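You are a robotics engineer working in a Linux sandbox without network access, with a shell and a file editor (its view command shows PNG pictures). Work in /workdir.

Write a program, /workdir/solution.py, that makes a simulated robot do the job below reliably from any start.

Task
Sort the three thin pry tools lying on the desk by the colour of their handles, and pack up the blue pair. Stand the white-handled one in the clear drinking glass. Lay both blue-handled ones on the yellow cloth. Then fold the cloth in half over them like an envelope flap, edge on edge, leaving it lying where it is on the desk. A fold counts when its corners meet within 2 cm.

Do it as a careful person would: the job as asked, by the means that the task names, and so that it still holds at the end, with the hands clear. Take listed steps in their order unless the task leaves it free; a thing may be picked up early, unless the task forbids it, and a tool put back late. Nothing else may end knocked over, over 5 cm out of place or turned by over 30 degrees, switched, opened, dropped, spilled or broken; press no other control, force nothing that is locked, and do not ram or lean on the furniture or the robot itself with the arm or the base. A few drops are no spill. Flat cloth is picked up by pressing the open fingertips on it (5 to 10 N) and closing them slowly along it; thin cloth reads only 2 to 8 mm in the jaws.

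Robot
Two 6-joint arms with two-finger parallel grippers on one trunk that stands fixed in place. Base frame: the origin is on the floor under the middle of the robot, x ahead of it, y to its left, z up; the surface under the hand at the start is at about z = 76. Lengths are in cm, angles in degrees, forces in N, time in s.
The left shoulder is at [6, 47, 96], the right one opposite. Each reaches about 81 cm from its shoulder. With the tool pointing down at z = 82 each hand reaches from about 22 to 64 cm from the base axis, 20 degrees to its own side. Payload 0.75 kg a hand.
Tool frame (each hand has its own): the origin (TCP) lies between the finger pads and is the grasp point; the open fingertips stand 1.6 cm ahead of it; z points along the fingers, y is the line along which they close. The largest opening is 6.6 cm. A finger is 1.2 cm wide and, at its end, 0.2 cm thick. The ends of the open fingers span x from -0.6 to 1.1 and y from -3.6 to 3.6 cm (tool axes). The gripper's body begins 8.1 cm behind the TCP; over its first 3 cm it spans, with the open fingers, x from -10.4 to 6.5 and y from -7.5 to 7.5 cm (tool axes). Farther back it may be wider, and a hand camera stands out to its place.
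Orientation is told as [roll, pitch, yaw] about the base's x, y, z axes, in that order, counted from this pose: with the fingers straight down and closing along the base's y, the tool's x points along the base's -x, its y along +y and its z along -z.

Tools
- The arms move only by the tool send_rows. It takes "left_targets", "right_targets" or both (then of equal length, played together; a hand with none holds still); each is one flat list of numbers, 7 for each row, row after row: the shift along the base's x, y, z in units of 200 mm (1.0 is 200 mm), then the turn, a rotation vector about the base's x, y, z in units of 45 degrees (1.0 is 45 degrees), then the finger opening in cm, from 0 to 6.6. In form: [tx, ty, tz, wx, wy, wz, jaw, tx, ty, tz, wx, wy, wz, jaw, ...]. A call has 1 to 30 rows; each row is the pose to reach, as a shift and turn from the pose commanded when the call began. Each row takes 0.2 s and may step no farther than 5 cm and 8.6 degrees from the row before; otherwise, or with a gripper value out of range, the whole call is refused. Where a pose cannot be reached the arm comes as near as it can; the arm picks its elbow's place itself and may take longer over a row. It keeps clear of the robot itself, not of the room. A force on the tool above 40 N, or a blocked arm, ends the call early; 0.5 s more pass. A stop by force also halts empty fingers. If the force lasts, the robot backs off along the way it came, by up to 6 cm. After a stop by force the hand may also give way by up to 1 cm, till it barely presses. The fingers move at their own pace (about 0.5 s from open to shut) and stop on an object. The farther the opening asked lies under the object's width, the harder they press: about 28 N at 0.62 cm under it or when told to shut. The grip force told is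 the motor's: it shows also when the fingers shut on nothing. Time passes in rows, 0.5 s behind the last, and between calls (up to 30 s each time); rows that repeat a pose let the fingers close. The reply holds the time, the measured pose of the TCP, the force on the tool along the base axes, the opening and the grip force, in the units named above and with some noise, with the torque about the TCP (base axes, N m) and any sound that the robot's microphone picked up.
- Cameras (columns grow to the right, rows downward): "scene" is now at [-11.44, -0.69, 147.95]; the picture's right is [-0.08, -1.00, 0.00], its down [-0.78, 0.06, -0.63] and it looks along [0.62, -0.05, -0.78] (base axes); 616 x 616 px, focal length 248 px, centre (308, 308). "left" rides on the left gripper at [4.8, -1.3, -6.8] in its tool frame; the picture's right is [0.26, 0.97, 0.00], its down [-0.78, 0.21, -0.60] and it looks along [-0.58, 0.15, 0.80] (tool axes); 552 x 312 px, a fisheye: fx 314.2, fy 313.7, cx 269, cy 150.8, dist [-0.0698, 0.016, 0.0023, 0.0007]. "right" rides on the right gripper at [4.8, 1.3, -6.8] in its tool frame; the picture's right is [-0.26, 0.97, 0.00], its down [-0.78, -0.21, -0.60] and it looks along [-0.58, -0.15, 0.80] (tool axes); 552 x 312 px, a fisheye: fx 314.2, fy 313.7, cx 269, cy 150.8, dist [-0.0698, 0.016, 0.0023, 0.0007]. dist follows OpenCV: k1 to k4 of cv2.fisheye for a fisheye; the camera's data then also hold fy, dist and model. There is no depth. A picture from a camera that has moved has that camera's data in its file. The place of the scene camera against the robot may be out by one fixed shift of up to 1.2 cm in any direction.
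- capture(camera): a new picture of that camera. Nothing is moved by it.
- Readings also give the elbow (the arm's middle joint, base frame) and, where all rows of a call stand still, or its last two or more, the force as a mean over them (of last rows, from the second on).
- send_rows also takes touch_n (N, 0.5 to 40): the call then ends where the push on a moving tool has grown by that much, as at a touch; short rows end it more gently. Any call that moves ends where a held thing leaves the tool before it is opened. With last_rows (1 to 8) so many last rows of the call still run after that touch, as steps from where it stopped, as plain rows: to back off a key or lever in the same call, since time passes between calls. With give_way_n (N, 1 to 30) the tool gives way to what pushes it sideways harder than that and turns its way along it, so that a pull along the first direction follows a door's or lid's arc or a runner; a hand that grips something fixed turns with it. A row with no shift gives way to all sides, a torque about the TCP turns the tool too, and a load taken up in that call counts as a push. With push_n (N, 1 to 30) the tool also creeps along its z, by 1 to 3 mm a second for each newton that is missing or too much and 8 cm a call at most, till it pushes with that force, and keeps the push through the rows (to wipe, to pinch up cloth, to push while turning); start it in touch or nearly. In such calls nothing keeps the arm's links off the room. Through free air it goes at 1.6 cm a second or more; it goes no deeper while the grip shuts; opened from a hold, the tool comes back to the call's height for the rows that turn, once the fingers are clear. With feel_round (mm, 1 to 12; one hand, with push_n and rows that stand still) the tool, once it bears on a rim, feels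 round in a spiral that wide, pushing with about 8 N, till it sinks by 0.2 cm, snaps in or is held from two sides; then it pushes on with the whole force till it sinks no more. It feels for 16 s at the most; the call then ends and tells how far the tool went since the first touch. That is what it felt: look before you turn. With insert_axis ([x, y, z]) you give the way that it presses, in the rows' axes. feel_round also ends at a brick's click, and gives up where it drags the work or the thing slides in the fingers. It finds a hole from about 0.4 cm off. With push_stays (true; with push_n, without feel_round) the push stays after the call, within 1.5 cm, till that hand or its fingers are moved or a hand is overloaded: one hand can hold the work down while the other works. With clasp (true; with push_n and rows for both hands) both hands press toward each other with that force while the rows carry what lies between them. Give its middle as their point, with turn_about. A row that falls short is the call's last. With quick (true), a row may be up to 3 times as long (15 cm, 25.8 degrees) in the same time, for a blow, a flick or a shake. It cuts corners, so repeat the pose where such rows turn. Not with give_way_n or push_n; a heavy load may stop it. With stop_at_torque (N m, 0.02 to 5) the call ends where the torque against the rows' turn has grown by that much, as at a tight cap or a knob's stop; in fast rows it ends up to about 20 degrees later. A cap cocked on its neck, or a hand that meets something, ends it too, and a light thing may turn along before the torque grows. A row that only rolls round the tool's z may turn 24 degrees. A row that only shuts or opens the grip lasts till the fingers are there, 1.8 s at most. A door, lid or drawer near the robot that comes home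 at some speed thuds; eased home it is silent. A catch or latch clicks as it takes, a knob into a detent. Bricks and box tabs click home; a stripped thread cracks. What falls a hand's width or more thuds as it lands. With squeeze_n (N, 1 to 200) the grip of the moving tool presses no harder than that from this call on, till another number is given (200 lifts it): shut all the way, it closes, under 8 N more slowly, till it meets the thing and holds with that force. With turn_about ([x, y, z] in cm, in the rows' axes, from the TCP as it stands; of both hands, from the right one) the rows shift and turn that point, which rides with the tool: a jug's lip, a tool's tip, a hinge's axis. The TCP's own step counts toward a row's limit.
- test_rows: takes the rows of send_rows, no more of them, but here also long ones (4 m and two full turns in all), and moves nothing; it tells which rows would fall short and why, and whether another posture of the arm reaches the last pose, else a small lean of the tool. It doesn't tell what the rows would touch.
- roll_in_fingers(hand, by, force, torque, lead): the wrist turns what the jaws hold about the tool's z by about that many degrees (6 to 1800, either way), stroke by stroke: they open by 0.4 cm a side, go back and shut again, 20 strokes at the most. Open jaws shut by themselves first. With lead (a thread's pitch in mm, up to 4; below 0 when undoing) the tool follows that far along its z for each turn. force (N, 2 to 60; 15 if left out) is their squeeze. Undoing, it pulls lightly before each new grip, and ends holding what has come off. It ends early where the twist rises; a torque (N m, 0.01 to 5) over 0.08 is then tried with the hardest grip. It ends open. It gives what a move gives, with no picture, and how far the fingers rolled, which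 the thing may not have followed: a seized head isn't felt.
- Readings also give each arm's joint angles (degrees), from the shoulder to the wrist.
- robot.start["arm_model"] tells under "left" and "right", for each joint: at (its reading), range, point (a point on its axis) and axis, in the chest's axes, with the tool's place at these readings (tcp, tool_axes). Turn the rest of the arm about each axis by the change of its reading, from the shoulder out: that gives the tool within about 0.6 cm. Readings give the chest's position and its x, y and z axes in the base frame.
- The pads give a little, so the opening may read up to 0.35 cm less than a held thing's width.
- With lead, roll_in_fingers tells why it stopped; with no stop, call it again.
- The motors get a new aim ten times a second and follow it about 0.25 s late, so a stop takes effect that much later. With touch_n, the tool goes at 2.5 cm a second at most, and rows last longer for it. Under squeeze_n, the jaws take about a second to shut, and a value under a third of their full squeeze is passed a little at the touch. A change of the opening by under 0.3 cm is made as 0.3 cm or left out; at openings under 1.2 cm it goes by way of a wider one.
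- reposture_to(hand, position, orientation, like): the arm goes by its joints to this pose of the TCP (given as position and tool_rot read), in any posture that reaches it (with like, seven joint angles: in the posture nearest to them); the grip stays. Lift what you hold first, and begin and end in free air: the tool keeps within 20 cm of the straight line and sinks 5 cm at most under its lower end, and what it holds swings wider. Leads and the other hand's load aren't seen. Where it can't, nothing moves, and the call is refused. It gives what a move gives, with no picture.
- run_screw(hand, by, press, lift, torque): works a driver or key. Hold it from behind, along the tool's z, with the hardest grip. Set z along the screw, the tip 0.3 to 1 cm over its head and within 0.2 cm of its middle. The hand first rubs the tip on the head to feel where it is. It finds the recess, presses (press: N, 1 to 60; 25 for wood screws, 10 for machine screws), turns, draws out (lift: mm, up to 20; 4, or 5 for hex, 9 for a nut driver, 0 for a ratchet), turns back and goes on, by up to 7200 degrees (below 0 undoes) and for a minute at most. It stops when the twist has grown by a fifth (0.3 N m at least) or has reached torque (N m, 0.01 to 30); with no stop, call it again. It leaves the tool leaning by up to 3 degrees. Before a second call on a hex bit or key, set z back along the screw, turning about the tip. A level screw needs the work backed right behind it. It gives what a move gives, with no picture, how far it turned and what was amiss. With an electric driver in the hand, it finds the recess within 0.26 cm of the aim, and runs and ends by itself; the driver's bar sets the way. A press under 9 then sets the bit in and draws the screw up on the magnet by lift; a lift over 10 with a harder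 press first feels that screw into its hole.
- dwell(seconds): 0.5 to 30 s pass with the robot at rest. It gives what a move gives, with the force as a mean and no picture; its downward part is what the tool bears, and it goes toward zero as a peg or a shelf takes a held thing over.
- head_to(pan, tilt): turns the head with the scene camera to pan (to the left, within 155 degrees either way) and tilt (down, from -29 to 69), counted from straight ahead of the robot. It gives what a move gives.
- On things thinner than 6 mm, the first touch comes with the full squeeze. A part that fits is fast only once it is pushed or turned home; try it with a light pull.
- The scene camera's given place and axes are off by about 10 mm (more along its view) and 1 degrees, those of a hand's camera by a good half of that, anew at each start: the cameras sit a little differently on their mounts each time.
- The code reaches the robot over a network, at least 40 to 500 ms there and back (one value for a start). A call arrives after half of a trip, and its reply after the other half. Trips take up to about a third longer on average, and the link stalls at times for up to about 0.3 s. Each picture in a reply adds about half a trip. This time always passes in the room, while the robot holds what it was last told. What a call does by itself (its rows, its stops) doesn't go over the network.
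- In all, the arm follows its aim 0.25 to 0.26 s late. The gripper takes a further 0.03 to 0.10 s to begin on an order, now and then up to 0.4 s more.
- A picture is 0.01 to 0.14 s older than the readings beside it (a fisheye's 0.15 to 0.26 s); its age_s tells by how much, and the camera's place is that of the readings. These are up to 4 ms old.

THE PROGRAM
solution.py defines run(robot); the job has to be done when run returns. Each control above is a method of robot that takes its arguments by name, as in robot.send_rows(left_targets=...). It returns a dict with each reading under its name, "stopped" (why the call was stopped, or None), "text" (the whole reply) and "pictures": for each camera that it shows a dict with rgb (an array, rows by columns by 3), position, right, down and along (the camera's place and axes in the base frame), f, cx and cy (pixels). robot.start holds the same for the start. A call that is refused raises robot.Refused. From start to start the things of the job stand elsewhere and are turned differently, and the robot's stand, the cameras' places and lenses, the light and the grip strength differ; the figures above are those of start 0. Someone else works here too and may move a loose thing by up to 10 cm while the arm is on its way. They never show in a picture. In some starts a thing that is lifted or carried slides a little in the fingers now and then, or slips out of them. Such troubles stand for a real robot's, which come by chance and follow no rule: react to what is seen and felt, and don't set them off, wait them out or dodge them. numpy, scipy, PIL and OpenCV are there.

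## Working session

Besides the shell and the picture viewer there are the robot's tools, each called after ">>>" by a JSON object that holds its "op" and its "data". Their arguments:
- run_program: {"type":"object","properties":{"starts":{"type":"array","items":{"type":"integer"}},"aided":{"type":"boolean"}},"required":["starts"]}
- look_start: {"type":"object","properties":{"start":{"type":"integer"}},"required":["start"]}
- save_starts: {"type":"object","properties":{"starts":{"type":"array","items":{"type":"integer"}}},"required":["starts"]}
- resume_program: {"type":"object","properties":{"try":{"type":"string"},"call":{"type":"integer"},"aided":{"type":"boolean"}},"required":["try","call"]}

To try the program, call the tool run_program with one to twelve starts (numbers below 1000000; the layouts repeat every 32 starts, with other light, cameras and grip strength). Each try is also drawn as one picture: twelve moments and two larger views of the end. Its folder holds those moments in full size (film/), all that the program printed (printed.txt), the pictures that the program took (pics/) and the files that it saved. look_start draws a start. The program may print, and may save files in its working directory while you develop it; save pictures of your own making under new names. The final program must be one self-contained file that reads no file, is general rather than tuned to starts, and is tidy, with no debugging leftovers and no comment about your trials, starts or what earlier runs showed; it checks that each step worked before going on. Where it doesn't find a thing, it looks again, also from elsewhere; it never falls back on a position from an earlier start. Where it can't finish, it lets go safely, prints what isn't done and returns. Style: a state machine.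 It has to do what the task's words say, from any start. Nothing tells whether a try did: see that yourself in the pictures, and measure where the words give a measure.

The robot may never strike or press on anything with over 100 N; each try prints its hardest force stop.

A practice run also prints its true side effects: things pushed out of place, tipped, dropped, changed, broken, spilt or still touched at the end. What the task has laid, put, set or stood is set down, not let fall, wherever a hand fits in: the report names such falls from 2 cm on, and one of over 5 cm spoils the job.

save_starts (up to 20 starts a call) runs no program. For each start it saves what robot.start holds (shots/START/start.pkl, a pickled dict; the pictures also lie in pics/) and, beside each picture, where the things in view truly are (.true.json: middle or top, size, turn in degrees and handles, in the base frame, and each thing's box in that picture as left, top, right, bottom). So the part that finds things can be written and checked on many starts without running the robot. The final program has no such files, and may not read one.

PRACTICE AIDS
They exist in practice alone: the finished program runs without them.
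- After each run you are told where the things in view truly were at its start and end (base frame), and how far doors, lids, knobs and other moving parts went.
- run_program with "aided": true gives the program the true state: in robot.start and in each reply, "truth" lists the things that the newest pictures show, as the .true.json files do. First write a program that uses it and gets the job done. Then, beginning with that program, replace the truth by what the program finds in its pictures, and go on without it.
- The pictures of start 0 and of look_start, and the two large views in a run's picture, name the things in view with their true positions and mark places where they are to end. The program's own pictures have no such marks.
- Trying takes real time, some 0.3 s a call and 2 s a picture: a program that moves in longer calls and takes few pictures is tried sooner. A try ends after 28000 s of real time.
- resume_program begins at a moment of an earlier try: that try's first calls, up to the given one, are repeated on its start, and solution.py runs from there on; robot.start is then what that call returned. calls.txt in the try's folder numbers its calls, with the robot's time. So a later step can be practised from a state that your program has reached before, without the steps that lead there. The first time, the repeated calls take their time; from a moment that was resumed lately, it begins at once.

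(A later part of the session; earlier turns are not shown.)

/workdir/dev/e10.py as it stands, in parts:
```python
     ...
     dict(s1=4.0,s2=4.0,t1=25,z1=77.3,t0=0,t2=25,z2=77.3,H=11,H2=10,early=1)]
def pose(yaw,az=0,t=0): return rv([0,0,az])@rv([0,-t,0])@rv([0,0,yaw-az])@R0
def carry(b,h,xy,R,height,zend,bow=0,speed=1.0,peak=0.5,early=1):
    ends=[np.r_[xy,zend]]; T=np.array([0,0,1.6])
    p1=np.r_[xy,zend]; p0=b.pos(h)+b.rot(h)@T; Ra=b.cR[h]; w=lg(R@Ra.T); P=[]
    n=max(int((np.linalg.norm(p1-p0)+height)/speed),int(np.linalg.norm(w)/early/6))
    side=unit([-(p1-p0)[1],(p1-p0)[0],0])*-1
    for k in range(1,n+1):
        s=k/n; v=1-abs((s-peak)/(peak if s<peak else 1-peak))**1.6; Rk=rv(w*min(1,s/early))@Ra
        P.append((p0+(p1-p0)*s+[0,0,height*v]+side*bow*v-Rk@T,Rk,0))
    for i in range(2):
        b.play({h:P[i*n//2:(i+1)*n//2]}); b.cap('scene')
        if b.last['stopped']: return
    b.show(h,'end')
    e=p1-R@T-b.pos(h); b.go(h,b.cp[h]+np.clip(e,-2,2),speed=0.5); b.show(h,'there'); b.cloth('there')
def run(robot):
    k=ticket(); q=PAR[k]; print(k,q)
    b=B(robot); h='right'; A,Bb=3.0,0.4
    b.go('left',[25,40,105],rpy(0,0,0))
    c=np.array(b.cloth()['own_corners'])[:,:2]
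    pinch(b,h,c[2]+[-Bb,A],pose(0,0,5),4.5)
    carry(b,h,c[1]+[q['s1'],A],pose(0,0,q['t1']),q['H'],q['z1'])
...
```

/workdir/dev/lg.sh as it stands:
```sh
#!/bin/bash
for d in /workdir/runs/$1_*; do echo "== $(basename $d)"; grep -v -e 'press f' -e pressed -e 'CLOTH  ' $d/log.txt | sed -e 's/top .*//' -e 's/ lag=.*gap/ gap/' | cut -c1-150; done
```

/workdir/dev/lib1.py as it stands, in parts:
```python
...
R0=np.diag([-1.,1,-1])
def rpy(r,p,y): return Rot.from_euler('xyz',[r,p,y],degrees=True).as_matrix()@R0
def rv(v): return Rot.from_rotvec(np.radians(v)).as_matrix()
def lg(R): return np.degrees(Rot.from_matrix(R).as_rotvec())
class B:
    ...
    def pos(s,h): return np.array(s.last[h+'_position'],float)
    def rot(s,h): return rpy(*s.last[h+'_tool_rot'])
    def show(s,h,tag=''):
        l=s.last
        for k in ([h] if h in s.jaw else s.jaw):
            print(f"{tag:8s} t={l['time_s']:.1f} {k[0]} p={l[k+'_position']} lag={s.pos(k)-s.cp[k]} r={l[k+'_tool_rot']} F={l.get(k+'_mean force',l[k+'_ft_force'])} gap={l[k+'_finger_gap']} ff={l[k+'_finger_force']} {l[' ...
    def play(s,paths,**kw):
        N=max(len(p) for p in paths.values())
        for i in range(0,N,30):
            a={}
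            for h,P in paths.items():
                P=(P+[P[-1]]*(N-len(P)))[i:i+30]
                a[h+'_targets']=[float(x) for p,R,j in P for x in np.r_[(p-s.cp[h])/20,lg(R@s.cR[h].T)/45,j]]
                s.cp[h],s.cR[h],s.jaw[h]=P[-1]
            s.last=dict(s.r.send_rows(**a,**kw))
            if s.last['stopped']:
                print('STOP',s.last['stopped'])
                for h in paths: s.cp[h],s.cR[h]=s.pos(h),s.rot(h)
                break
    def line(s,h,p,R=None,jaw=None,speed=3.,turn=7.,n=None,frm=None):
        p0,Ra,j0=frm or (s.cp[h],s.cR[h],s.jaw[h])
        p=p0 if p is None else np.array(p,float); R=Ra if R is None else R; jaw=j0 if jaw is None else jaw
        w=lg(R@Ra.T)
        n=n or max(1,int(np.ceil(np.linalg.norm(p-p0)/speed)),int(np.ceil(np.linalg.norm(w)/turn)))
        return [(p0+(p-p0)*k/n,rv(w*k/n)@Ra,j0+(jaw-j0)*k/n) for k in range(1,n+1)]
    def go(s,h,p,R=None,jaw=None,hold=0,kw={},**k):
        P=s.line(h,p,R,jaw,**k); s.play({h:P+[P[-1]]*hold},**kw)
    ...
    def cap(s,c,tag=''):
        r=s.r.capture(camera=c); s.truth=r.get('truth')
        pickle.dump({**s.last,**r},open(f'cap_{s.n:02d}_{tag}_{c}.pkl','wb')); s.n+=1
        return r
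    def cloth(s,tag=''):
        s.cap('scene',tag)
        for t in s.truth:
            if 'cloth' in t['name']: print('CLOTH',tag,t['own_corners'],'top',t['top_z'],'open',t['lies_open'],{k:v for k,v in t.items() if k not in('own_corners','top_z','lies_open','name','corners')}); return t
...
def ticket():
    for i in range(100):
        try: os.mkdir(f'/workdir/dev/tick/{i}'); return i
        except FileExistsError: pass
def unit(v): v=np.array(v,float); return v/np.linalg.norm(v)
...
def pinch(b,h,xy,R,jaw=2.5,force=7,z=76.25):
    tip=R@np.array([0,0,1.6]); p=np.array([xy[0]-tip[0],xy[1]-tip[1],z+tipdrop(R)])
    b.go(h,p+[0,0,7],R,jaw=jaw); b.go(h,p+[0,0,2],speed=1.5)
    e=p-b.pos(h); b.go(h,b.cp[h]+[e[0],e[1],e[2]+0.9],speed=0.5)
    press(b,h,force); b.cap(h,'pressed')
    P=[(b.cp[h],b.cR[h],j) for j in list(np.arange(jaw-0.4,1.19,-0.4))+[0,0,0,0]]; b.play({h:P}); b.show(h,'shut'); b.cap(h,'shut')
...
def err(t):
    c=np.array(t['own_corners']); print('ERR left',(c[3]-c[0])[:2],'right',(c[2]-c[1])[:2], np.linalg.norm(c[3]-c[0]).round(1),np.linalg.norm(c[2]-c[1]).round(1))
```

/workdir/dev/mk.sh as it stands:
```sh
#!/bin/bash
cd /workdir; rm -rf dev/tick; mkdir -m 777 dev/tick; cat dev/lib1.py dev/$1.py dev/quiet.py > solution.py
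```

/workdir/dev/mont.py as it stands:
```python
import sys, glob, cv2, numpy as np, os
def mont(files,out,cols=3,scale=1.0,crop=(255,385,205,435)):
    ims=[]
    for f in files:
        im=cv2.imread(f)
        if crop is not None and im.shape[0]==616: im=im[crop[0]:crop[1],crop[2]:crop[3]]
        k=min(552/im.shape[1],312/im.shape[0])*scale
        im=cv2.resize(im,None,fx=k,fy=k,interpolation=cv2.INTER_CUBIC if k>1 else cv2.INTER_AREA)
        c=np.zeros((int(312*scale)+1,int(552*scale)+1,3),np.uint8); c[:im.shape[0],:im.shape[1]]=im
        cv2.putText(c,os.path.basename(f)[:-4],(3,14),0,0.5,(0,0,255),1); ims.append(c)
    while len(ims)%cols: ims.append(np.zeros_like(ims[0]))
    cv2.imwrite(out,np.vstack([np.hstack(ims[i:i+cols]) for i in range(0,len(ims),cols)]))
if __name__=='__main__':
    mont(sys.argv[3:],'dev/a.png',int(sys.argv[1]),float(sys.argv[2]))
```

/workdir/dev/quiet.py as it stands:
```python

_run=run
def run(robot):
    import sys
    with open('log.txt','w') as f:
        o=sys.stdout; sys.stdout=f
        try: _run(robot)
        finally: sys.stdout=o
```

```bash
cd /workdir; dev/lg.sh 015; python3 dev/mont.py 5 0.6 $(for s in 0 32 64 96; do ls runs/015_start$s/pics/*scene.png | tail -n 6 | sed -n '1p;2p;4p;5p;6p'; done)
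```

```text
== 015_start0
0 {'s1': 3.5, 's2': 3.0, 't1': 40, 'z1': 79, 't0': -20, 't2': 55, 'z2': 80, 'H': 11, 'H2': 10, 'early': 0.5}
shut     t=17.8 r p=[55.68, -20.85, 78.07] gap=0.41 ff=28.4 
end      t=27.1 r p=[26.46, -19.58, 81.88] gap=0.41 ff=28.1 
there    t=28.0 r p=[26.51, -19.62, 81.85] gap=0.41 ff=28.9 
CLOTH there [[25.5, 9.2, 76.3], [22.7, -23.1, 76.4], [27.9, -20.2, 79.7], [49.8, -7.4, 76.5]] 
CLOTH first [[25.5, 9.2, 76.3], [22.8, -23.1, 76.4], [23.4, -23.6, 79.3], [49.9, -7.3, 76.5]] 
ERR left [ 24.4 -16.5] right [ 0.6 -0.5] 29.5 3.0
shut     t=53.5 r p=[47.59, -8.84, 77.61] gap=0.41 ff=27.9 
end      t=62.0 r p=[28.28, 5.78, 83.38] gap=0.41 ff=28.4 
there    t=62.9 r p=[28.28, 5.82, 83.36] gap=0.41 ff=27.7 
CLOTH there [[25.4, 9.3, 76.3], [22.7, -22.9, 76.4], [32.9, -20.6, 77.5], [30.4, 6.5, 82.2]] 
CLOTH second [[25.4, 9.3, 76.3], [22.7, -22.9, 76.4], [32.8, -20.4, 77.5], [24.2, 7.7, 77.0]] 
ERR left [-1.2 -1.6] right [10.1  2.5] 2.1 10.5
plough0  t=75.1 r p=[31.96, 7.84, 83.95] gap=0.0 ff=21.4 
plough1  t=81.2 r p=[28.96, -25.21, 84.18] gap=0.0 ff=22.1 
CLOTH plough [[25.4, 9.3, 76.3], [22.7, -22.9, 76.4], [32.8, -20.4, 77.5], [24.2, 7.7, 77.0]] 
ERR left [-1.2 -1.6] right [10.1  2.5] 2.1 10.5
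== 015_start32
3 {'s1': 4.0, 's2': 4.0, 't1': 25, 'z1': 77.3, 't0': 0, 't2': 25, 'z2': 77.3, 'H': 11, 'H2': 10, 'early': 1}
shut     t=20.3 r p=[55.71, -20.85, 78.09] gap=0.41 ff=32.9 
end      t=30.7 r p=[26.83, -19.87, 79.92] gap=0.41 ff=33.2 
there    t=32.7 r p=[26.76, -19.9, 79.19] gap=0.41 ff=32.9 
CLOTH there [[25.8, 9.4, 76.3], [21.7, -22.7, 76.4], [27.6, -20.7, 77.2], [49.9, -7.9, 76.5]] 
CLOTH first [[25.7, 9.3, 76.3], [21.5, -22.8, 76.4], [22.3, -22.9, 79.5], [49.8, -8.0, 76.5]] 
ERR left [ 24.1 -17.3] right [ 0.8 -0.1] 29.7 3.2
shut     t=60.1 r p=[47.21, -9.1, 77.82] gap=0.7 ff=21.5 
end      t=70.0 r p=[29.01, 5.31, 79.46] gap=0.41 ff=32.8 
there    t=72.1 r p=[29.14, 6.49, 78.99] gap=0.41 ff=32.6 
CLOTH there [[25.0, 11.0, 76.3], [21.3, -21.0, 76.4], [31.4, -20.3, 77.5], [30.7, 6.8, 77.2]] 
CLOTH second [[24.5, 10.9, 76.3], [21.3, -20.9, 76.4], [31.4, -20.3, 77.5], [25.6, 10.0, 79.9]] 
ERR left [ 1.1 -0.9] right [10.1  0.6] 3.9 10.2
plough0  t=86.9 r p=[28.85, 9.48, 80.13] gap=0.0 ff=25.9 
plough1  t=93.3 r p=[25.47, -23.31, 80.4] gap=0.0 ff=26.1 
CLOTH plough [[21.8, -11.1, 65.7], [34.0, -34.1, 74.8], [39.9, -27.0, 77.6], [17.9, -12.5, 68.2]] 
ERR left [-3.9 -1.4] right [5.9 7.1] 4.8 9.6
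== 015_start64
1 {'s1': 3.5, 's2': 3.0, 't1': 25, 'z1': 77.3, 't0': -20, 't2': 40, 'z2': 78.5, 'H': 11, 'H2': 12, 'early': 0.4}
shut     t=20.0 r p=[55.63, -20.75, 78.07] gap=0.59 ff=5.6 
end      t=29.1 r p=[26.48, -19.68, 79.96] gap=0.55 ff=4.7 
there    t=30.1 r p=[26.38, -19.68, 79.53] gap=0.55 ff=5.1 
CLOTH there [[25.5, 9.2, 76.3], [22.3, -23.0, 76.4], [27.4, -20.3, 77.4], [49.6, -7.6, 76.5]] 
CLOTH first [[25.5, 9.2, 76.3], [22.3, -23.0, 76.5], [22.8, -22.9, 79.6], [49.6, -7.5, 76.5]] 
ERR left [ 24.1 -16.7] right [0.5 0.1] 29.3 3.1
shut     t=54.6 r p=[47.3, -8.92, 77.63] gap=0.42 ff=26.2 
end      t=62.9 r p=[27.69, 5.53, 81.14] gap=0.4 ff=25.9 
there    t=63.8 r p=[27.7, 5.61, 81.09] gap=0.4 ff=25.7 
CLOTH there [[25.3, 9.7, 76.3], [22.2, -22.5, 76.4], [29.8, -21.3, 77.6], [29.4, 6.5, 79.6]] 
CLOTH second [[25.3, 9.7, 76.3], [22.2, -22.5, 76.4], [20.4, -20.8, 75.7], [23.3, 7.6, 77.2]] 
ERR left [-2.  -2.1] right [-1.8  1.7] 3.0 2.6
plough0  t=76.2 r p=[30.19, 7.79, 82.08] gap=0.0 ff=20.9 
plough1  t=82.4 r p=[26.77, -25.27, 82.37] gap=0.0 ff=20.3 
CLOTH plough [[25.3, 9.7, 76.3], [22.2, -22.5, 76.4], [20.4, -20.8, 75.7], [23.0, 6.2, 76.6]] 
ERR left [-2.3 -3.5] right [-1.8  1.7] 4.2 2.6
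== 015_start96
2 {'s1': 3.0, 's2': 2.0, 't1': 55, 'z1': 80, 't0': -20, 't2': 70, 'z2': 81, 'H': 10, 'H2': 10, 'early': 0.6}
shut     t=18.4 r p=[55.51, -20.87, 78.09] gap=0.44 ff=20.6 
end      t=28.0 r p=[27.16, -19.57, 83.81] gap=0.43 ff=20.8 
there    t=29.3 r p=[27.13, -19.61, 83.77] gap=0.43 ff=21.4 
CLOTH there [[25.4, 9.3, 76.3], [23.3, -23.0, 76.4], [29.0, -20.2, 81.9], [50.1, -6.5, 76.5]] 
CLOTH first [[25.4, 9.3, 76.3], [23.3, -23.0, 76.4], [24.2, -24.2, 78.8], [50.1, -6.5, 76.5]] 
ERR left [ 24.7 -15.8] right [ 0.9 -1.2] 29.3 2.8
shut     t=55.5 r p=[47.7, -8.4, 77.46] gap=0.39 ff=21.0 
```

View /workdir/dev/a.png

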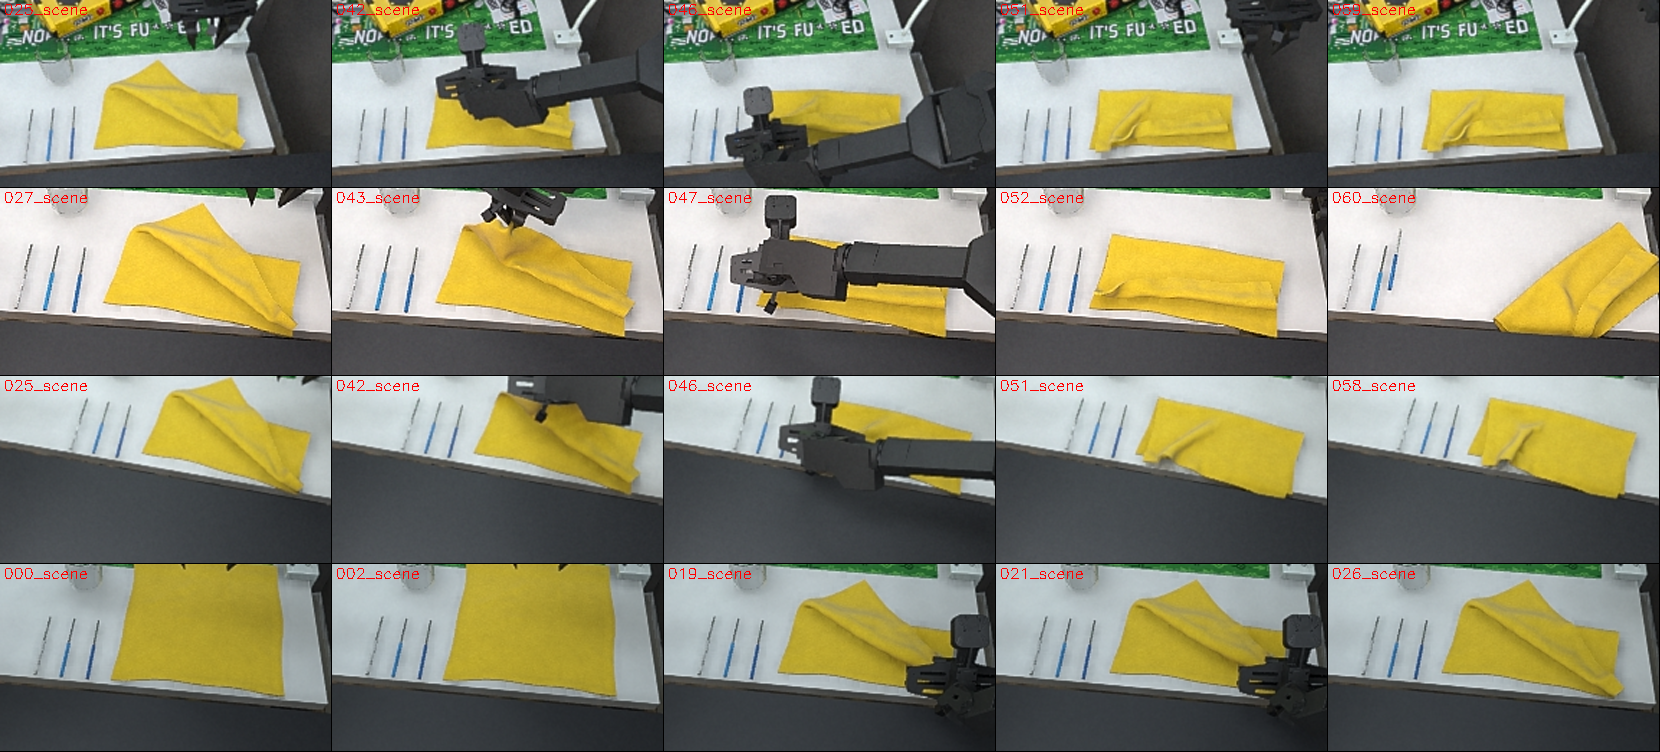

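```bash
cd /workdir
sed -n 1,60p runs/015_start0/calls.txt | cut -c1-200 | sed -n '14,24p'; python3 - <<'EOF'
import pickle,glob,json
for f in sorted(glob.glob('/workdir/shots/*/pics/000_scene.true.json'),key=lambda f:int(f.split('/')[3])):
    d=json.load(open(f)); d=d if isinstance(d,list) else d['things']
    print(f.split('/')[3],[t['centre'][:2] for t in d if t['name']=='rinsing glass'],end='; ')
EOF
```

```text
14 22.4 s capture
15 27.1 s send_rows
16 27.2 s capture
17 28.0 s send_rows
18 28.1 s capture
19 30.1 s send_rows
20 31.9 s send_rows
21 33.7 s send_rows
22 33.8 s capture
23 36.7 s send_rows
24 38.1 s send_rows
0 [[47.5, 18.4]]; 1 [[46.5, 26.8]]; 2 [[45.8, 24.4]]; 3 [[42.7, 26.3]]; 4 [[47.6, 23.1]]; 5 [[45.7, 27.8]]; 6 [[48.2, 25.9]]; 7 [[46.4, 25.4]]; 8 [[45.3, 22.7]]; 9 [[48.1, 24.9]]; 10 [[45.4, 18.0]]; 11 [[64.8, -51.4]]; 12 [[42.8, 23.3]]; 13 [[43.3, 19.8]]; 14 [[48.7, 27.8]]; 15 [[43.5, 15.4]]; 16 [[45.5, 28.1]]; 17 [[46.7, 28.1]]; 18 [[64.9, -49.8]]; 19 [[46.0, 24.5]]; 20 [[46.4, 17.3]]; 21 [[49.1, 15.3]]; 22 [[44.7, 23.5]]; 23 [[47.7, 22.4]]; 24 [[45.1, 17.7]]; 25 [[45.1, 19.9]]; 26 [[43.9, 16.2]]; 27 [[45.4, 27.8]]; 28 [[48.1, 23.3]]; 29 [[44.7, 23.9]]; 30 [[46.3, 25.8]]; 31 [[48.3, 24.7]]; 
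```

```bash
cd /workdir; python3 - <<'EOF'
s=open('dev/lib1.py').read()
s=s.replace("""            if s.last['stopped']:""","""            tx=s.last['text']
            if 'short' in tx or 'reach' in tx: print('TEXT',[l for l in tx.split('\\n') if 'short' in l or 'reach' in l])
            if s.last['stopped']:""")
s+='''
def pose(yaw,az=0,t=0): return rv([0,0,az])@rv([0,-t,0])@rv([0,0,yaw-az])@R0
T=np.array([0,0,1.6])
def arc(b,h,xy,R,height,zend,bow=0,peak=0.5,early=1,n=36):
    p1=np.r_[xy,zend]; p0=b.pos(h)+b.rot(h)@T; Ra=b.cR[h]; w=lg(R@Ra.T); P=[]
    side=unit([-(p1-p0)[1],(p1-p0)[0],0])*-1
    for k in range(1,n+1):
        s=k/n; v=1-abs((s-peak)/(peak if s<peak else 1-peak))**1.6; Rk=rv(w*min(1,s/early))@Ra
        P.append((p0+(p1-p0)*s+[0,0,height*v]+side*bow*v-Rk@T,Rk,0))
    return P
def carry(b,paths):
    for i in range(2):
        b.play({h:P[i*len(P)//2:(i+1)*len(P)//2] for h,P in paths.items()}); b.cap('scene')
        if b.last['stopped']: return
    b.play({h:b.line(h,b.cp[h]+np.clip(P[-1][0]-b.pos(h),-2,2)*[1,1,0],speed=0.5) for h,P in paths.items()})
    for h in paths: b.show(h,'there')
    b.cloth('there')
def letgo(b,hs,jaw=4.5):
    b.play({h:b.line(h,None,jaw=jaw,n=5) for h in hs}); b.play({h:b.line(h,b.cp[h]+[-2,0,8],speed=1.5) for h in hs})
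'''
open('dev/lib1.py','w').write(s)
EOF
cat > dev/e11.py <<'EOF'
PAR=[dict(two=1,s=4.5,t=35,z=79.5,H=13),
     dict(two=1,s=4.0,t=25,z=78,H=11),
     dict(two=0,s1=6,s2=4.2,y2=1,H2=12),
     dict(two=0,s1=7,s2=4.2,y2=0,H2=13),
     dict(two=0,s1=5.5,s2=3.5,y2=0,H2=12)]
def run(robot):
    k=ticket(); q=PAR[k]; print(k,q)
    b=B(robot); h='right'; A,Bb=3.0,0.4
    b.go('left',[25,40,105],rpy(0,0,0))
    c=np.array(b.cloth()['own_corners'])[:,:2]
    pinch(b,h,c[2]+[-Bb,A],pose(0,0,5),4.5)
    if q['two']:
        b.go('left',[48,10,100],pose(-15,-15,25))
        pinch(b,'left',c[3]+[-Bb,-A],pose(-15,-15,27),4.5)
        carry(b,{h:arc(b,h,c[1]+[q['s'],A-1],pose(0,0,q['t']),q['H'],q['z']),'left':arc(b,'left',c[0]+[q['s'],1-A],pose(0,0,q['t']),q['H'],q['z'])})
        letgo(b,['left','right']); b.go('left',[25,40,105],rpy(0,0,0))
    else:
        carry(b,{h:arc(b,h,c[1]+[q['s1'],A],pose(0,0,25),11,77.3)}); letgo(b,[h])
        b.go(h,[35,-15,95],rpy(0,0,0)); t=b.cloth('first'); err(t); c=np.array(t['own_corners'])[:,:2]
        e1=unit(c[2]-c[3]); e2=np.array([e1[1],-e1[0]]); az=np.degrees(np.arctan2(-e2[1],-e2[0]))
        pinch(b,h,c[3]+A*e1+Bb*e2,pose(az,az,-20),4.5)
        carry(b,{h:arc(b,h,c[0]+[q['s2'],-q['y2']],pose(0,0,40),q['H2'],79.5,-2,peak=0.6,early=0.4)}); letgo(b,[h])
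    b.go(h,[25,-35,100],rpy(0,0,0)); t=b.cloth('second'); err(t)
    c=np.array(t['own_corners'])[:,:2]
    if c[2,0]>c[1,0]+5:
        pinch(b,h,c[2]+[-0.9,A],pose(0,0,-15),4.5,z=77.3)
        carry(b,{h:arc(b,h,c[1]+[6,A-1],pose(0,0,35),5,79.5,n=20)}); letgo(b,[h])
        b.go(h,[25,-35,100],rpy(0,0,0)); t=b.cloth('third'); err(t)
EOF
dev/mk.sh e11
```

```text
(no output)
```

>>> {"op": "run_program", "data": {"starts": [0,32,64,96,128], "aided": true}}

```text
start 0: the program ran to its end; ended at 67 s after 43 calls; force stops 0; side effects: none; picture: runs/016_start0/film.png
truly, at the start (base frame, cm): pry tool middle [30.3, 24.0, 76.4], turned -90.0 degrees; beaker top [47.5, 18.4, 77.2], turned -120.0 degrees; pry tool middle [30.3, 19.0, 76.4], turned -90.0 degrees; microfibre cloth middle [40.3, -7.3, 76.3], its own corners [[23.8, 9.7, 76.3], [23.5, -22.7, 76.4], [55.8, -23.5, 76.5], [56.0, 8.7, 76.7]], 100% lying open; pry tool middle [30.3, 14.0, 76.4], turned -90.0 degrees; right desk area top [40.2, -7.2, 76.0], turned -90.0 degrees; rinsing glass middle [47.5, 18.4, 80.6], turned -120.0 degrees; task lamp switch middle [54.6, -26.2, 78.8], slid to 0.0 (shut 0.0, open 0.7); joystick middle [66.9, 14.8, 89.3], turned to -0.0 degrees (shut 0.0, open -12.0); coin button middle [67.9, 27.0, 87.5], slid to -0.0 (shut 0.0, open 0.3); start button middle [64.6, 7.4, 81.1], slid to -0.0 (shut 0.0, open 0.3); select button middle [67.5, 2.4, 81.1], slid to -0.0 (shut 0.0, open 0.3); b button middle [72.7, 3.9, 85.8], slid to -0.0 (shut 0.0, open 0.3); arcade control panel middle [72.1, 8.9, 85.3], turned to -0.0 degrees (shut 0.0, open 75.0); screen link lead middle [78.6, 31.4, 98.8]; a button middle [74.9, 0.8, 86.0], slid to -0.0 (shut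 0.0, open 0.3)
truly, at the end (base frame, cm): pry tool middle [30.3, 24.0, 76.4], turned -90.0 degrees; beaker top [47.5, 18.4, 77.2], turned -120.0 degrees; pry tool middle [30.3, 19.0, 76.4], turned -90.0 degrees; microfibre cloth middle [31.2, -4.6, 76.9], its own corners [[24.2, 11.6, 76.3], [22.8, -20.8, 76.4], [21.7, -16.3, 76.7], [30.2, 10.8, 78.8]], 47% lying open; pry tool middle [30.3, 14.0, 76.4], turned -90.0 degrees; right desk area top [40.2, -7.2, 76.0], turned -90.0 degrees; task lamp switch middle [54.6, -26.2, 78.8], slid to 0.0 (shut 0.0, open 0.7); rinsing glass middle [47.5, 18.4, 80.6], turned -120.0 degrees
truly, parts that move: task lamp switch slides from 0 (shut) to 7 (open) mm: 0 at the start, 0 to 0 on the way, 0 at the end; joystick turns from 0 (shut) to -12 (open) degrees: -0 at the start, -0 to -0 on the way, -0 at the end; coin button slides from 0 (shut) to 3 (open) mm: -0 at the start, -0 to -0 on the way, -0 at the end; start button slides from 0 (shut) to 3 (open) mm: -0 at the start, -0 to -0 on the way, -0 at the end; select button slides from 0 (shut) to 3 (open) mm: -0 at the start, -0 to -0 on the way, -0 at the end; b button slides from 0 (shut) to 3 (open) mm: -0 at the start, -0 to -0 on the way, -0 at the end; arcade control panel turns from 0 (shut) to 75 (open) degrees: -0 at the start, -0 to -0 on the way, -0 at the end; a button slides from 0 (shut) to 3 (open) mm: -0 at the start, -0 to -0 on the way, -0 at the end

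start 32: the program ran to its end; ended at 72 s after 34 calls; force stops 0; side effects: none; picture: runs/016_start32/film.png
truly, at the start (base frame, cm): pry tool middle [30.3, 24.0, 76.4], turned -90.0 degrees; beaker top [47.5, 18.4, 77.2], turned -120.0 degrees; pry tool middle [30.3, 19.0, 76.4], turned -90.0 degrees; microfibre cloth middle [40.3, -7.3, 76.3], its own corners [[23.8, 9.7, 76.3], [23.5, -22.7, 76.4], [55.8, -23.5, 76.5], [56.0, 8.8, 76.7]], 100% lying open; pry tool middle [30.3, 14.0, 76.4], turned -90.0 degrees; right desk area top [40.2, -7.2, 76.0], turned -90.0 degrees; coin button middle [67.9, 27.0, 87.5], slid to -0.0 (shut 0.0, open 0.3); rinsing glass middle [47.5, 18.4, 80.6], turned -120.0 degrees; nippers handle middle [60.3, 46.7, 76.7], turned to -0.0 degrees (shut 0.0, open 14.0); blue nippers middle [63.2, 45.8, 76.7], turned -129.0 degrees; circuit board middle [65.9, 39.8, 76.9], turned -38.0 degrees; joystick middle [66.9, 14.8, 89.3], turned to -0.0 degrees (shut 0.0, open -12.0); screen link lead middle [78.6, 31.4, 98.8]; video plug middle [69.1, 42.5, 76.8], turned -38.0 degrees; board power plug middle [70.2, 41.0, 76.7], turned -38.0 degrees; barrel plug middle [71.9, 36.7, 76.7], turned -139.0 degrees
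truly, at the end (base frame, cm): pry tool middle [30.3, 24.0, 76.4], turned -90.0 degrees; beaker top [47.5, 18.4, 77.2], turned -120.0 degrees; pry tool middle [30.3, 19.0, 76.4], turned -90.0 degrees; microfibre cloth middle [30.8, -8.4, 76.8], its own corners [[24.1, 8.4, 76.3], [25.1, -23.9, 76.3], [27.1, -24.8, 78.2], [29.3, 6.2, 77.5]], 44% lying open; pry tool middle [30.3, 14.0, 76.4], turned -90.0 degrees; right desk area top [40.2, -7.2, 76.0], turned -90.0 degrees; rinsing glass middle [47.5, 18.4, 80.6], turned -120.0 degrees
truly, parts that move: coin button slides from 0 (shut) to 3 (open) mm: -0 at the start, -0 to -0 on the way, -0 at the end; nippers handle turns from 0 (shut) to 14 (open) degrees: -0 at the start, -0 to -0 on the way, -0 at the end; joystick turns from 0 (shut) to -12 (open) degrees: -0 at the start, -0 to -0 on the way, -0 at the end; select button slides from 0 (shut) to 3 (open) mm: -0 at the start, -0 to -0 on the way, -0 at the end; r button slides from 0 (shut) to 3 (open) mm: -0 at the start, -0 to -0 on the way, -0 at the end; a button slides from 0 (shut) to 3 (open) mm: -0 at the start, -0 to -0 on the way, -0 at the end; start button slides from 0 (shut) to 3 (open) mm: -0 at the start, -0 to -0 on the way, -0 at the end; b button slides from 0 (shut) to 3 (open) mm: -0 at the start, -0 to -0 on the way, -0 at the end

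start 64: the program ran to its end; ended at 80 s after 56 calls; force stops 0; side effects: none; picture: runs/016_start64/film.png
truly, at the start (base frame, cm): pry tool middle [30.3, 24.0, 76.4], turned -90.0 degrees; beaker top [47.5, 18.4, 77.2], turned -120.0 degrees; pry tool middle [30.3, 19.0, 76.4], turned -90.0 degrees; microfibre cloth middle [40.3, -7.3, 76.3], its own corners [[23.8, 9.7, 76.3], [23.5, -22.7, 76.4], [55.8, -23.5, 76.5], [56.0, 8.7, 76.7]], 100% lying open; pry tool middle [30.3, 14.0, 76.4], turned -90.0 degrees; right desk area top [40.2, -7.2, 76.0], turned -90.0 degrees; rinsing glass middle [47.5, 18.4, 80.6], turned -120.0 degrees; coin button middle [67.9, 27.0, 87.5], slid to -0.0 (shut 0.0, open 0.3); joystick middle [66.9, 14.8, 89.3], turned to -0.0 degrees (shut 0.0, open -12.0); start button middle [64.6, 7.4, 81.1], slid to -0.0 (shut 0.0, open 0.3); select button middle [67.5, 2.4, 81.1], slid to -0.0 (shut 0.0, open 0.3); nippers handle middle [60.3, 46.7, 76.7], turned to -0.0 degrees (shut 0.0, open 14.0); blue nippers middle [63.2, 45.8, 76.7], turned -129.0 degrees; circuit board middle [65.9, 39.8, 76.9], turned -38.0 degrees; b button middle [72.7, 3.9, 85.8], slid to -0.0 (shut 0.0, open 0.3); screen link lead middle [78.6, 31.4, 98.8]
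truly, at the end (base frame, cm): pry tool middle [30.3, 24.0, 76.4], turned -90.0 degrees; beaker top [47.5, 18.4, 77.2], turned -120.0 degrees; pry tool middle [30.3, 19.0, 76.4], turned -90.0 degrees; microfibre cloth middle [31.5, -12.2, 76.8], its own corners [[23.7, 4.0, 76.3], [25.7, -27.9, 76.5], [30.9, -27.6, 77.5], [28.4, 3.6, 77.6]], 44% lying open; pry tool middle [30.3, 14.0, 76.4], turned -90.0 degrees; right desk area top [40.2, -7.2, 76.0], turned -90.0 degrees; rinsing glass middle [47.5, 18.4, 80.6], turned -120.0 degrees
truly, parts that move: coin button slides from 0 (shut) to 3 (open) mm: -0 at the start, -0 to -0 on the way, -0 at the end; joystick turns from 0 (shut) to -12 (open) degrees: -0 at the start, -0 to -0 on the way, -0 at the end; start button slides from 0 (shut) to 3 (open) mm: -0 at the start, -0 to -0 on the way, -0 at the end; select button slides from 0 (shut) to 3 (open) mm: -0 at the start, -0 to -0 on the way, -0 at the end; nippers handle turns from 0 (shut) to 14 (open) degrees: -0 at the start, -0 to -0 on the way, -0 at the end; b button slides from 0 (shut) to 3 (open) mm: -0 at the start, -0 to -0 on the way, -0 at the end; arcade control panel turns from 0 (shut) to 75 (open) degrees: -0 at the start, -0 to -0 on the way, -0 at the end; a button slides from 0 (shut) to 3 (open) mm: -0 at the start, -0 to -0 on the way, -0 at the end

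start 96: the program ran to its end; ended at 127 s after 66 calls; force stops 0; side effects: none; picture: runs/016_start96/film.png
truly, at the start (base frame, cm): pry tool middle [30.3, 24.0, 76.4], turned -90.0 degrees; pry tool middle [30.3, 19.0, 76.4], turned -90.0 degrees; microfibre cloth middle [40.3, -7.3, 76.3], its own corners [[23.8, 9.7, 76.3], [23.5, -22.7, 76.4], [55.8, -23.5, 76.5], [56.0, 8.7, 76.7]], 100% lying open; pry tool middle [30.3, 14.0, 76.4], turned -90.0 degrees; right desk area top [40.2, -7.2, 76.0], turned -90.0 degrees; rinsing glass middle [47.5, 18.4, 80.6], turned -120.0 degrees; joystick middle [66.9, 14.8, 89.3], turned to -0.0 degrees (shut 0.0, open -12.0); coin button middle [67.9, 27.0, 87.5], slid to -0.0 (shut 0.0, open 0.3); task lamp switch middle [54.6, -26.2, 78.8], slid to 0.0 (shut 0.0, open 0.7); start button middle [64.6, 7.4, 81.1], slid to -0.0 (shut 0.0, open 0.3); select button middle [67.5, 2.4, 81.1], slid to -0.0 (shut 0.0, open 0.3); arcade control panel middle [72.1, 8.9, 85.3], turned to -0.0 degrees (shut 0.0, open 75.0); circuit board middle [65.9, 39.8, 76.9], turned -38.0 degrees; nippers handle middle [60.3, 46.7, 76.7], turned to -0.0 degrees (shut 0.0, open 14.0); blue nippers middle [63.2, 45.8, 76.7], turned -129.0 degrees; b button middle [72.7, 3.9, 85.8], slid to -0.0 (shut 0.0, open 0.3)
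truly, at the end (base frame, cm): pry tool middle [30.3, 24.0, 76.4], turned -90.0 degrees; pry tool middle [30.3, 19.0, 76.4], turned -90.0 degrees; microfibre cloth middle [30.4, -11.6, 77.6], its own corners [[26.5, 5.3, 76.3], [26.4, -24.8, 76.4], [30.2, -23.4, 80.0], [24.2, 3.3, 77.6]], 39% lying open; pry tool middle [30.3, 14.0, 76.4], turned -90.0 degrees; right desk area top [40.2, -7.2, 76.0], turned -90.0 degrees; task lamp switch middle [54.6, -26.2, 78.8], slid to 0.0 (shut 0.0, open 0.7); rinsing glass middle [47.5, 18.4, 80.6], turned -120.0 degrees
truly, parts that move: joystick turns from 0 (shut) to -12 (open) degrees: -0 at the start, -0 to -0 on the way, -0 at the end; coin button slides from 0 (shut) to 3 (open) mm: -0 at the start, -0 to -0 on the way, -0 at the end; task lamp switch slides from 0 (shut) to 7 (open) mm: 0 at the start, 0 to 0 on the way, 0 at the end; start button slides from 0 (shut) to 3 (open) mm: -0 at the start, -0 to -0 on the way, -0 at the end; select button slides from 0 (shut) to 3 (open) mm: -0 at the start, -0 to -0 on the way, -0 at the end; arcade control panel turns from 0 (shut) to 75 (open) degrees: -0 at the start, -0 to -0 on the way, -0 at the end; nippers handle turns from 0 (shut) to 14 (open) degrees: -0 at the start, -0 to -0 on the way, -0 at the end; b button slides from 0 (shut) to 3 (open) mm: -0 at the start, -0 to -0 on the way, -0 at the end

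start 128: the program ran to its end; ended at 113 s after 65 calls; force stops 0; side effects: none; picture: runs/016_start128/film.png
truly, at the start (base frame, cm): pry tool middle [30.3, 24.0, 76.4], turned -90.0 degrees; beaker top [47.5, 18.4, 77.2], turned -120.0 degrees; pry tool middle [30.3, 19.0, 76.4], turned -90.0 degrees; microfibre cloth middle [40.3, -7.3, 76.3], its own corners [[23.8, 9.7, 76.3], [23.5, -22.7, 76.4], [55.8, -23.5, 76.5], [56.0, 8.7, 76.7]], 100% lying open; pry tool middle [30.3, 14.0, 76.4], turned -90.0 degrees; right desk area top [40.2, -7.2, 76.0], turned -90.0 degrees; rinsing glass middle [47.5, 18.4, 80.6], turned -120.0 degrees; coin button middle [67.9, 27.0, 87.5], slid to -0.0 (shut 0.0, open 0.3); joystick middle [66.9, 14.8, 89.3], turned to -0.0 degrees (shut 0.0, open -12.0); start button middle [64.6, 7.4, 81.1], slid to -0.0 (shut 0.0, open 0.3); screen link lead middle [78.6, 31.4, 98.8]; select button middle [67.5, 2.4, 81.1], slid to -0.0 (shut 0.0, open 0.3); circuit board middle [65.9, 39.8, 76.9], turned -38.0 degrees; nippers handle middle [60.3, 46.7, 76.7], turned to -0.0 degrees (shut 0.0, open 14.0); blue nippers middle [63.2, 45.8, 76.7], turned -129.0 degrees; arcade control panel middle [72.1, 8.9, 85.3], turned to -0.0 degrees (shut 0.0, open 75.0)
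truly, at the end (base frame, cm): pry tool middle [30.3, 24.0, 76.4], turned -90.0 degrees; beaker top [47.5, 18.4, 77.2], turned -120.0 degrees; pry tool middle [30.3, 19.0, 76.4], turned -90.0 degrees; microfibre cloth middle [30.3, -11.6, 77.5], its own corners [[26.0, 5.3, 76.3], [26.4, -25.3, 76.5], [29.3, -22.8, 80.2], [22.9, 2.4, 76.9]], 40% lying open; pry tool middle [30.3, 14.0, 76.4], turned -90.0 degrees; right desk area top [40.2, -7.2, 76.0], turned -90.0 degrees; rinsing glass middle [47.5, 18.4, 80.6], turned -120.0 degrees
truly, parts that move: coin button slides from 0 (shut) to 3 (open) mm: -0 at the start, -0 to -0 on the way, -0 at the end; joystick turns from 0 (shut) to -12 (open) degrees: -0 at the start, -0 to -0 on the way, -0 at the end; start button slides from 0 (shut) to 3 (open) mm: -0 at the start, -0 to -0 on the way, -0 at the end; select button slides from 0 (shut) to 3 (open) mm: -0 at the start, -0 to -0 on the way, -0 at the end; nippers handle turns from 0 (shut) to 14 (open) degrees: -0 at the start, -0 to -0 on the way, -0 at the end; arcade control panel turns from 0 (shut) to 75 (open) degrees: -0 at the start, -0 to -0 on the way, -0 at the end; b button slides from 0 (shut) to 3 (open) mm: -0 at the start, -0 to -0 on the way, -0 at the end; a button slides from 0 (shut) to 3 (open) mm: -0 at the start, -0 to -0 on the way, -0 at the end
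```

```bash
cd /workdir; sed -i 's/cut -c1-150/cut -c1-330/' dev/lg.sh; dev/lg.sh 016; python3 dev/mont.py 5 0.6 $(for s in 0 32 64 96 128; do ls runs/016_start$s/pics/*scene.png | tail -n 5; done)
```

```text
== 016_start0
4 {'two': 0, 's1': 5.5, 's2': 3.5, 'y2': 0, 'H2': 12}
shut     t=17.8 r p=[55.68, -20.85, 78.07] gap=0.41 ff=28.4 
there    t=27.6 r p=[28.4, -19.69, 79.93] gap=0.41 ff=28.2 
CLOTH there [[25.6, 9.3, 76.3], [22.6, -22.9, 76.4], [29.1, -20.4, 77.8], [51.0, -6.5, 76.5]] 
CLOTH first [[25.6, 9.3, 76.3], [22.6, -22.9, 76.4], [25.1, -23.4, 79.6], [51.0, -6.5, 76.5]] 
ERR left [ 25.4 -15.8] right [ 2.5 -0.5] 29.9 4.1
shut     t=49.6 r p=[48.65, -8.09, 77.65] gap=0.41 ff=27.4 
there    t=59.5 r p=[28.06, 9.29, 80.97] gap=0.41 ff=27.8 
CLOTH there [[24.2, 11.5, 76.3], [22.9, -20.9, 76.4], [21.7, -16.3, 76.7], [29.9, 10.2, 79.6]] 
CLOTH second [[24.2, 11.6, 76.3], [22.8, -20.8, 76.4], [21.7, -16.3, 76.7], [30.2, 10.8, 78.8]] 
ERR left [ 6.  -0.8] right [-1.1  4.5] 6.5 4.6
== 016_start128
2 {'two': 0, 's1': 6, 's2': 4.2, 'y2': 1, 'H2': 12}
shut     t=18.4 r p=[55.41, -20.58, 78.07] gap=0.42 ff=28.6 
there    t=28.8 r p=[28.73, -19.64, 79.95] gap=0.4 ff=28.7 
CLOTH there [[25.5, 9.5, 76.3], [22.4, -22.8, 76.4], [29.8, -20.4, 78.0], [51.3, -6.1, 76.5]] 
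CLOTH first [[25.5, 9.5, 76.3], [22.4, -22.8, 76.4], [25.8, -23.5, 79.4], [51.3, -6.0, 76.5]] 
ERR left [ 25.8 -15.5] right [ 3.4 -0.7] 30.1 4.6
shut     t=51.6 r p=[48.88, -7.69, 77.64] gap=0.42 ff=29.0 
there    t=62.1 r p=[28.75, 8.59, 80.92] gap=0.4 ff=28.9 
CLOTH there [[24.8, 11.1, 76.3], [22.6, -21.2, 76.4], [33.2, -18.1, 77.5], [30.6, 9.4, 79.4]] 
CLOTH second [[24.8, 11.1, 76.3], [22.6, -21.2, 76.4], [33.2, -17.8, 77.5], [27.5, 11.2, 78.8]] 
ERR left [2.7 0.1] right [10.6  3.4] 3.7 11.2
shut     t=98.7 r p=[32.81, -14.67, 78.23] gap=1.04 ff=27.6 
there    t=105.8 r p=[27.65, -19.21, 81.98] gap=0.98 ff=25.3 
CLOTH there [[26.0, 5.3, 76.3], [26.4, -25.3, 76.5], [29.3, -20.3, 80.9], [22.9, 2.4, 76.7]] 
CLOTH third [[26.0, 5.3, 76.3], [26.4, -25.3, 76.5], [29.3, -22.8, 80.2], [22.9, 2.4, 76.9]] 
ERR left [-3.1 -2.9] right [2.9 2.5] 4.3 5.3
== 016_start32
1 {'two': 1, 's': 4.0, 't': 25, 'z': 78, 'H': 11}
shut     t=20.3 r p=[55.63, -21.04, 78.07] gap=0.41 ff=32.6 
shut     t=44.4 l p=[54.88, 5.44, 78.09] gap=0.41 ff=33.2 
there    t=56.1 r p=[26.65, -20.33, 80.59] gap=0.41 ff=33.3 
there    t=56.1 l p=[26.82, 7.26, 80.18] gap=0.41 ff=32.7 
CLOTH there [[24.6, 9.2, 76.3], [24.8, -23.1, 76.4], [27.7, -20.3, 78.1], [28.8, 6.8, 78.3]] 
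CLOTH second [[24.1, 8.4, 76.3], [25.1, -23.9, 76.3], [27.1, -24.8, 78.2], [29.3, 6.2, 77.5]] 
ERR left [ 5.2 -2.2] right [ 2.  -0.9] 5.8 2.9
== 016_start64
0 {'two': 1, 's': 4.5, 't': 35, 'z': 79.5, 'H': 13}
shut     t=17.3 r p=[55.55, -20.75, 78.1] gap=0.42 ff=25.8 
shut     t=33.4 l p=[54.79, 5.46, 78.1] gap=0.42 ff=25.9 
there    t=43.1 r p=[26.85, -20.38, 81.86] gap=0.43 ff=25.9 
there    t=43.1 l p=[27.13, 7.24, 81.41] gap=0.43 ff=26.5 
CLOTH there [[24.8, 9.1, 76.3], [24.3, -23.3, 76.4], [28.3, -20.4, 79.5], [29.0, 5.8, 80.0]] 
CLOTH second [[24.9, 9.2, 76.3], [24.2, -23.2, 76.5], [29.7, -22.9, 77.5], [29.2, 8.7, 77.6]] 
ERR left [ 4.3 -0.5] right [5.5 0.3] 4.5 5.6
shut     t=68.4 r p=[29.22, -19.72, 78.28] gap=1.13 ff=25.8 
there    t=74.6 r p=[29.23, -21.24, 81.79] gap=1.01 ff=22.5 
CLOTH there [[23.7, 4.0, 76.3], [29.4, -24.4, 76.3], [30.4, -22.5, 81.0], [28.4, 3.6, 77.6]] 
CLOTH third [[23.7, 4.0, 76.3], [25.7, -27.9, 76.5], [30.9, -27.6, 77.5], [28.4, 3.6, 77.6]] 
ERR left [ 4.7 -0.4] right [5.2 0.3] 4.9 5.3
== 016_start96
3 {'two': 0, 's1': 7, 's2': 4.2, 'y2': 0, 'H2': 13}
shut     t=18.7 r p=[55.68, -20.94, 78.09] gap=0.81 ff=19.8 
there    t=29.4 r p=[29.86, -19.73, 79.88] gap=0.48 ff=13.4 
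CLOTH there [[25.6, 9.3, 76.3], [23.1, -23.0, 76.4], [31.3, -19.9, 77.5], [51.9, -5.4, 76.5]] 
CLOTH first [[25.6, 9.3, 76.3], [23.1, -23.0, 76.4], [26.7, -23.5, 79.5], [51.9, -5.3, 76.5]] 
ERR left [ 26.3 -14.6] right [ 3.6 -0.5] 30.1 4.8
shut     t=72.3 r p=[49.69, -7.07, 77.6] gap=0.43 ff=21.1 
there    t=83.1 r p=[28.92, 9.34, 80.96] gap=0.42 ff=21.0 
CLOTH there [[24.0, 10.9, 76.3], [23.8, -21.5, 76.4], [35.9, -16.7, 77.7], [30.7, 10.4, 79.6]] 
CLOTH second [[24.0, 10.9, 76.3], [23.8, -21.5, 76.4], [35.9, -16.5, 77.5], [30.8, 10.4, 79.8]] 
ERR left [ 6.8 -0.5] right [12.1  5. ] 7.7 13.1
shut     t=112.7 r p=[35.41, -13.36, 78.21] gap=1.09 ff=21.1 
there    t=120.4 r p=[28.84, -19.53, 81.79] gap=0.99 ff=20.0 
CLOTH there [[26.5, 5.3, 76.3], [26.4, -24.8, 76.4], [30.5, -20.6, 80.8], [24.2, 3.4, 77.4]] 
CLOTH third [[26.5, 5.3, 76.3], [26.4, -24.8, 76.4], [30.2, -23.4, 80.0], [24.2, 3.3, 77.6]] 
ERR left [-2.3 -2. ] right [3.8 1.4] 3.3 5.4
```

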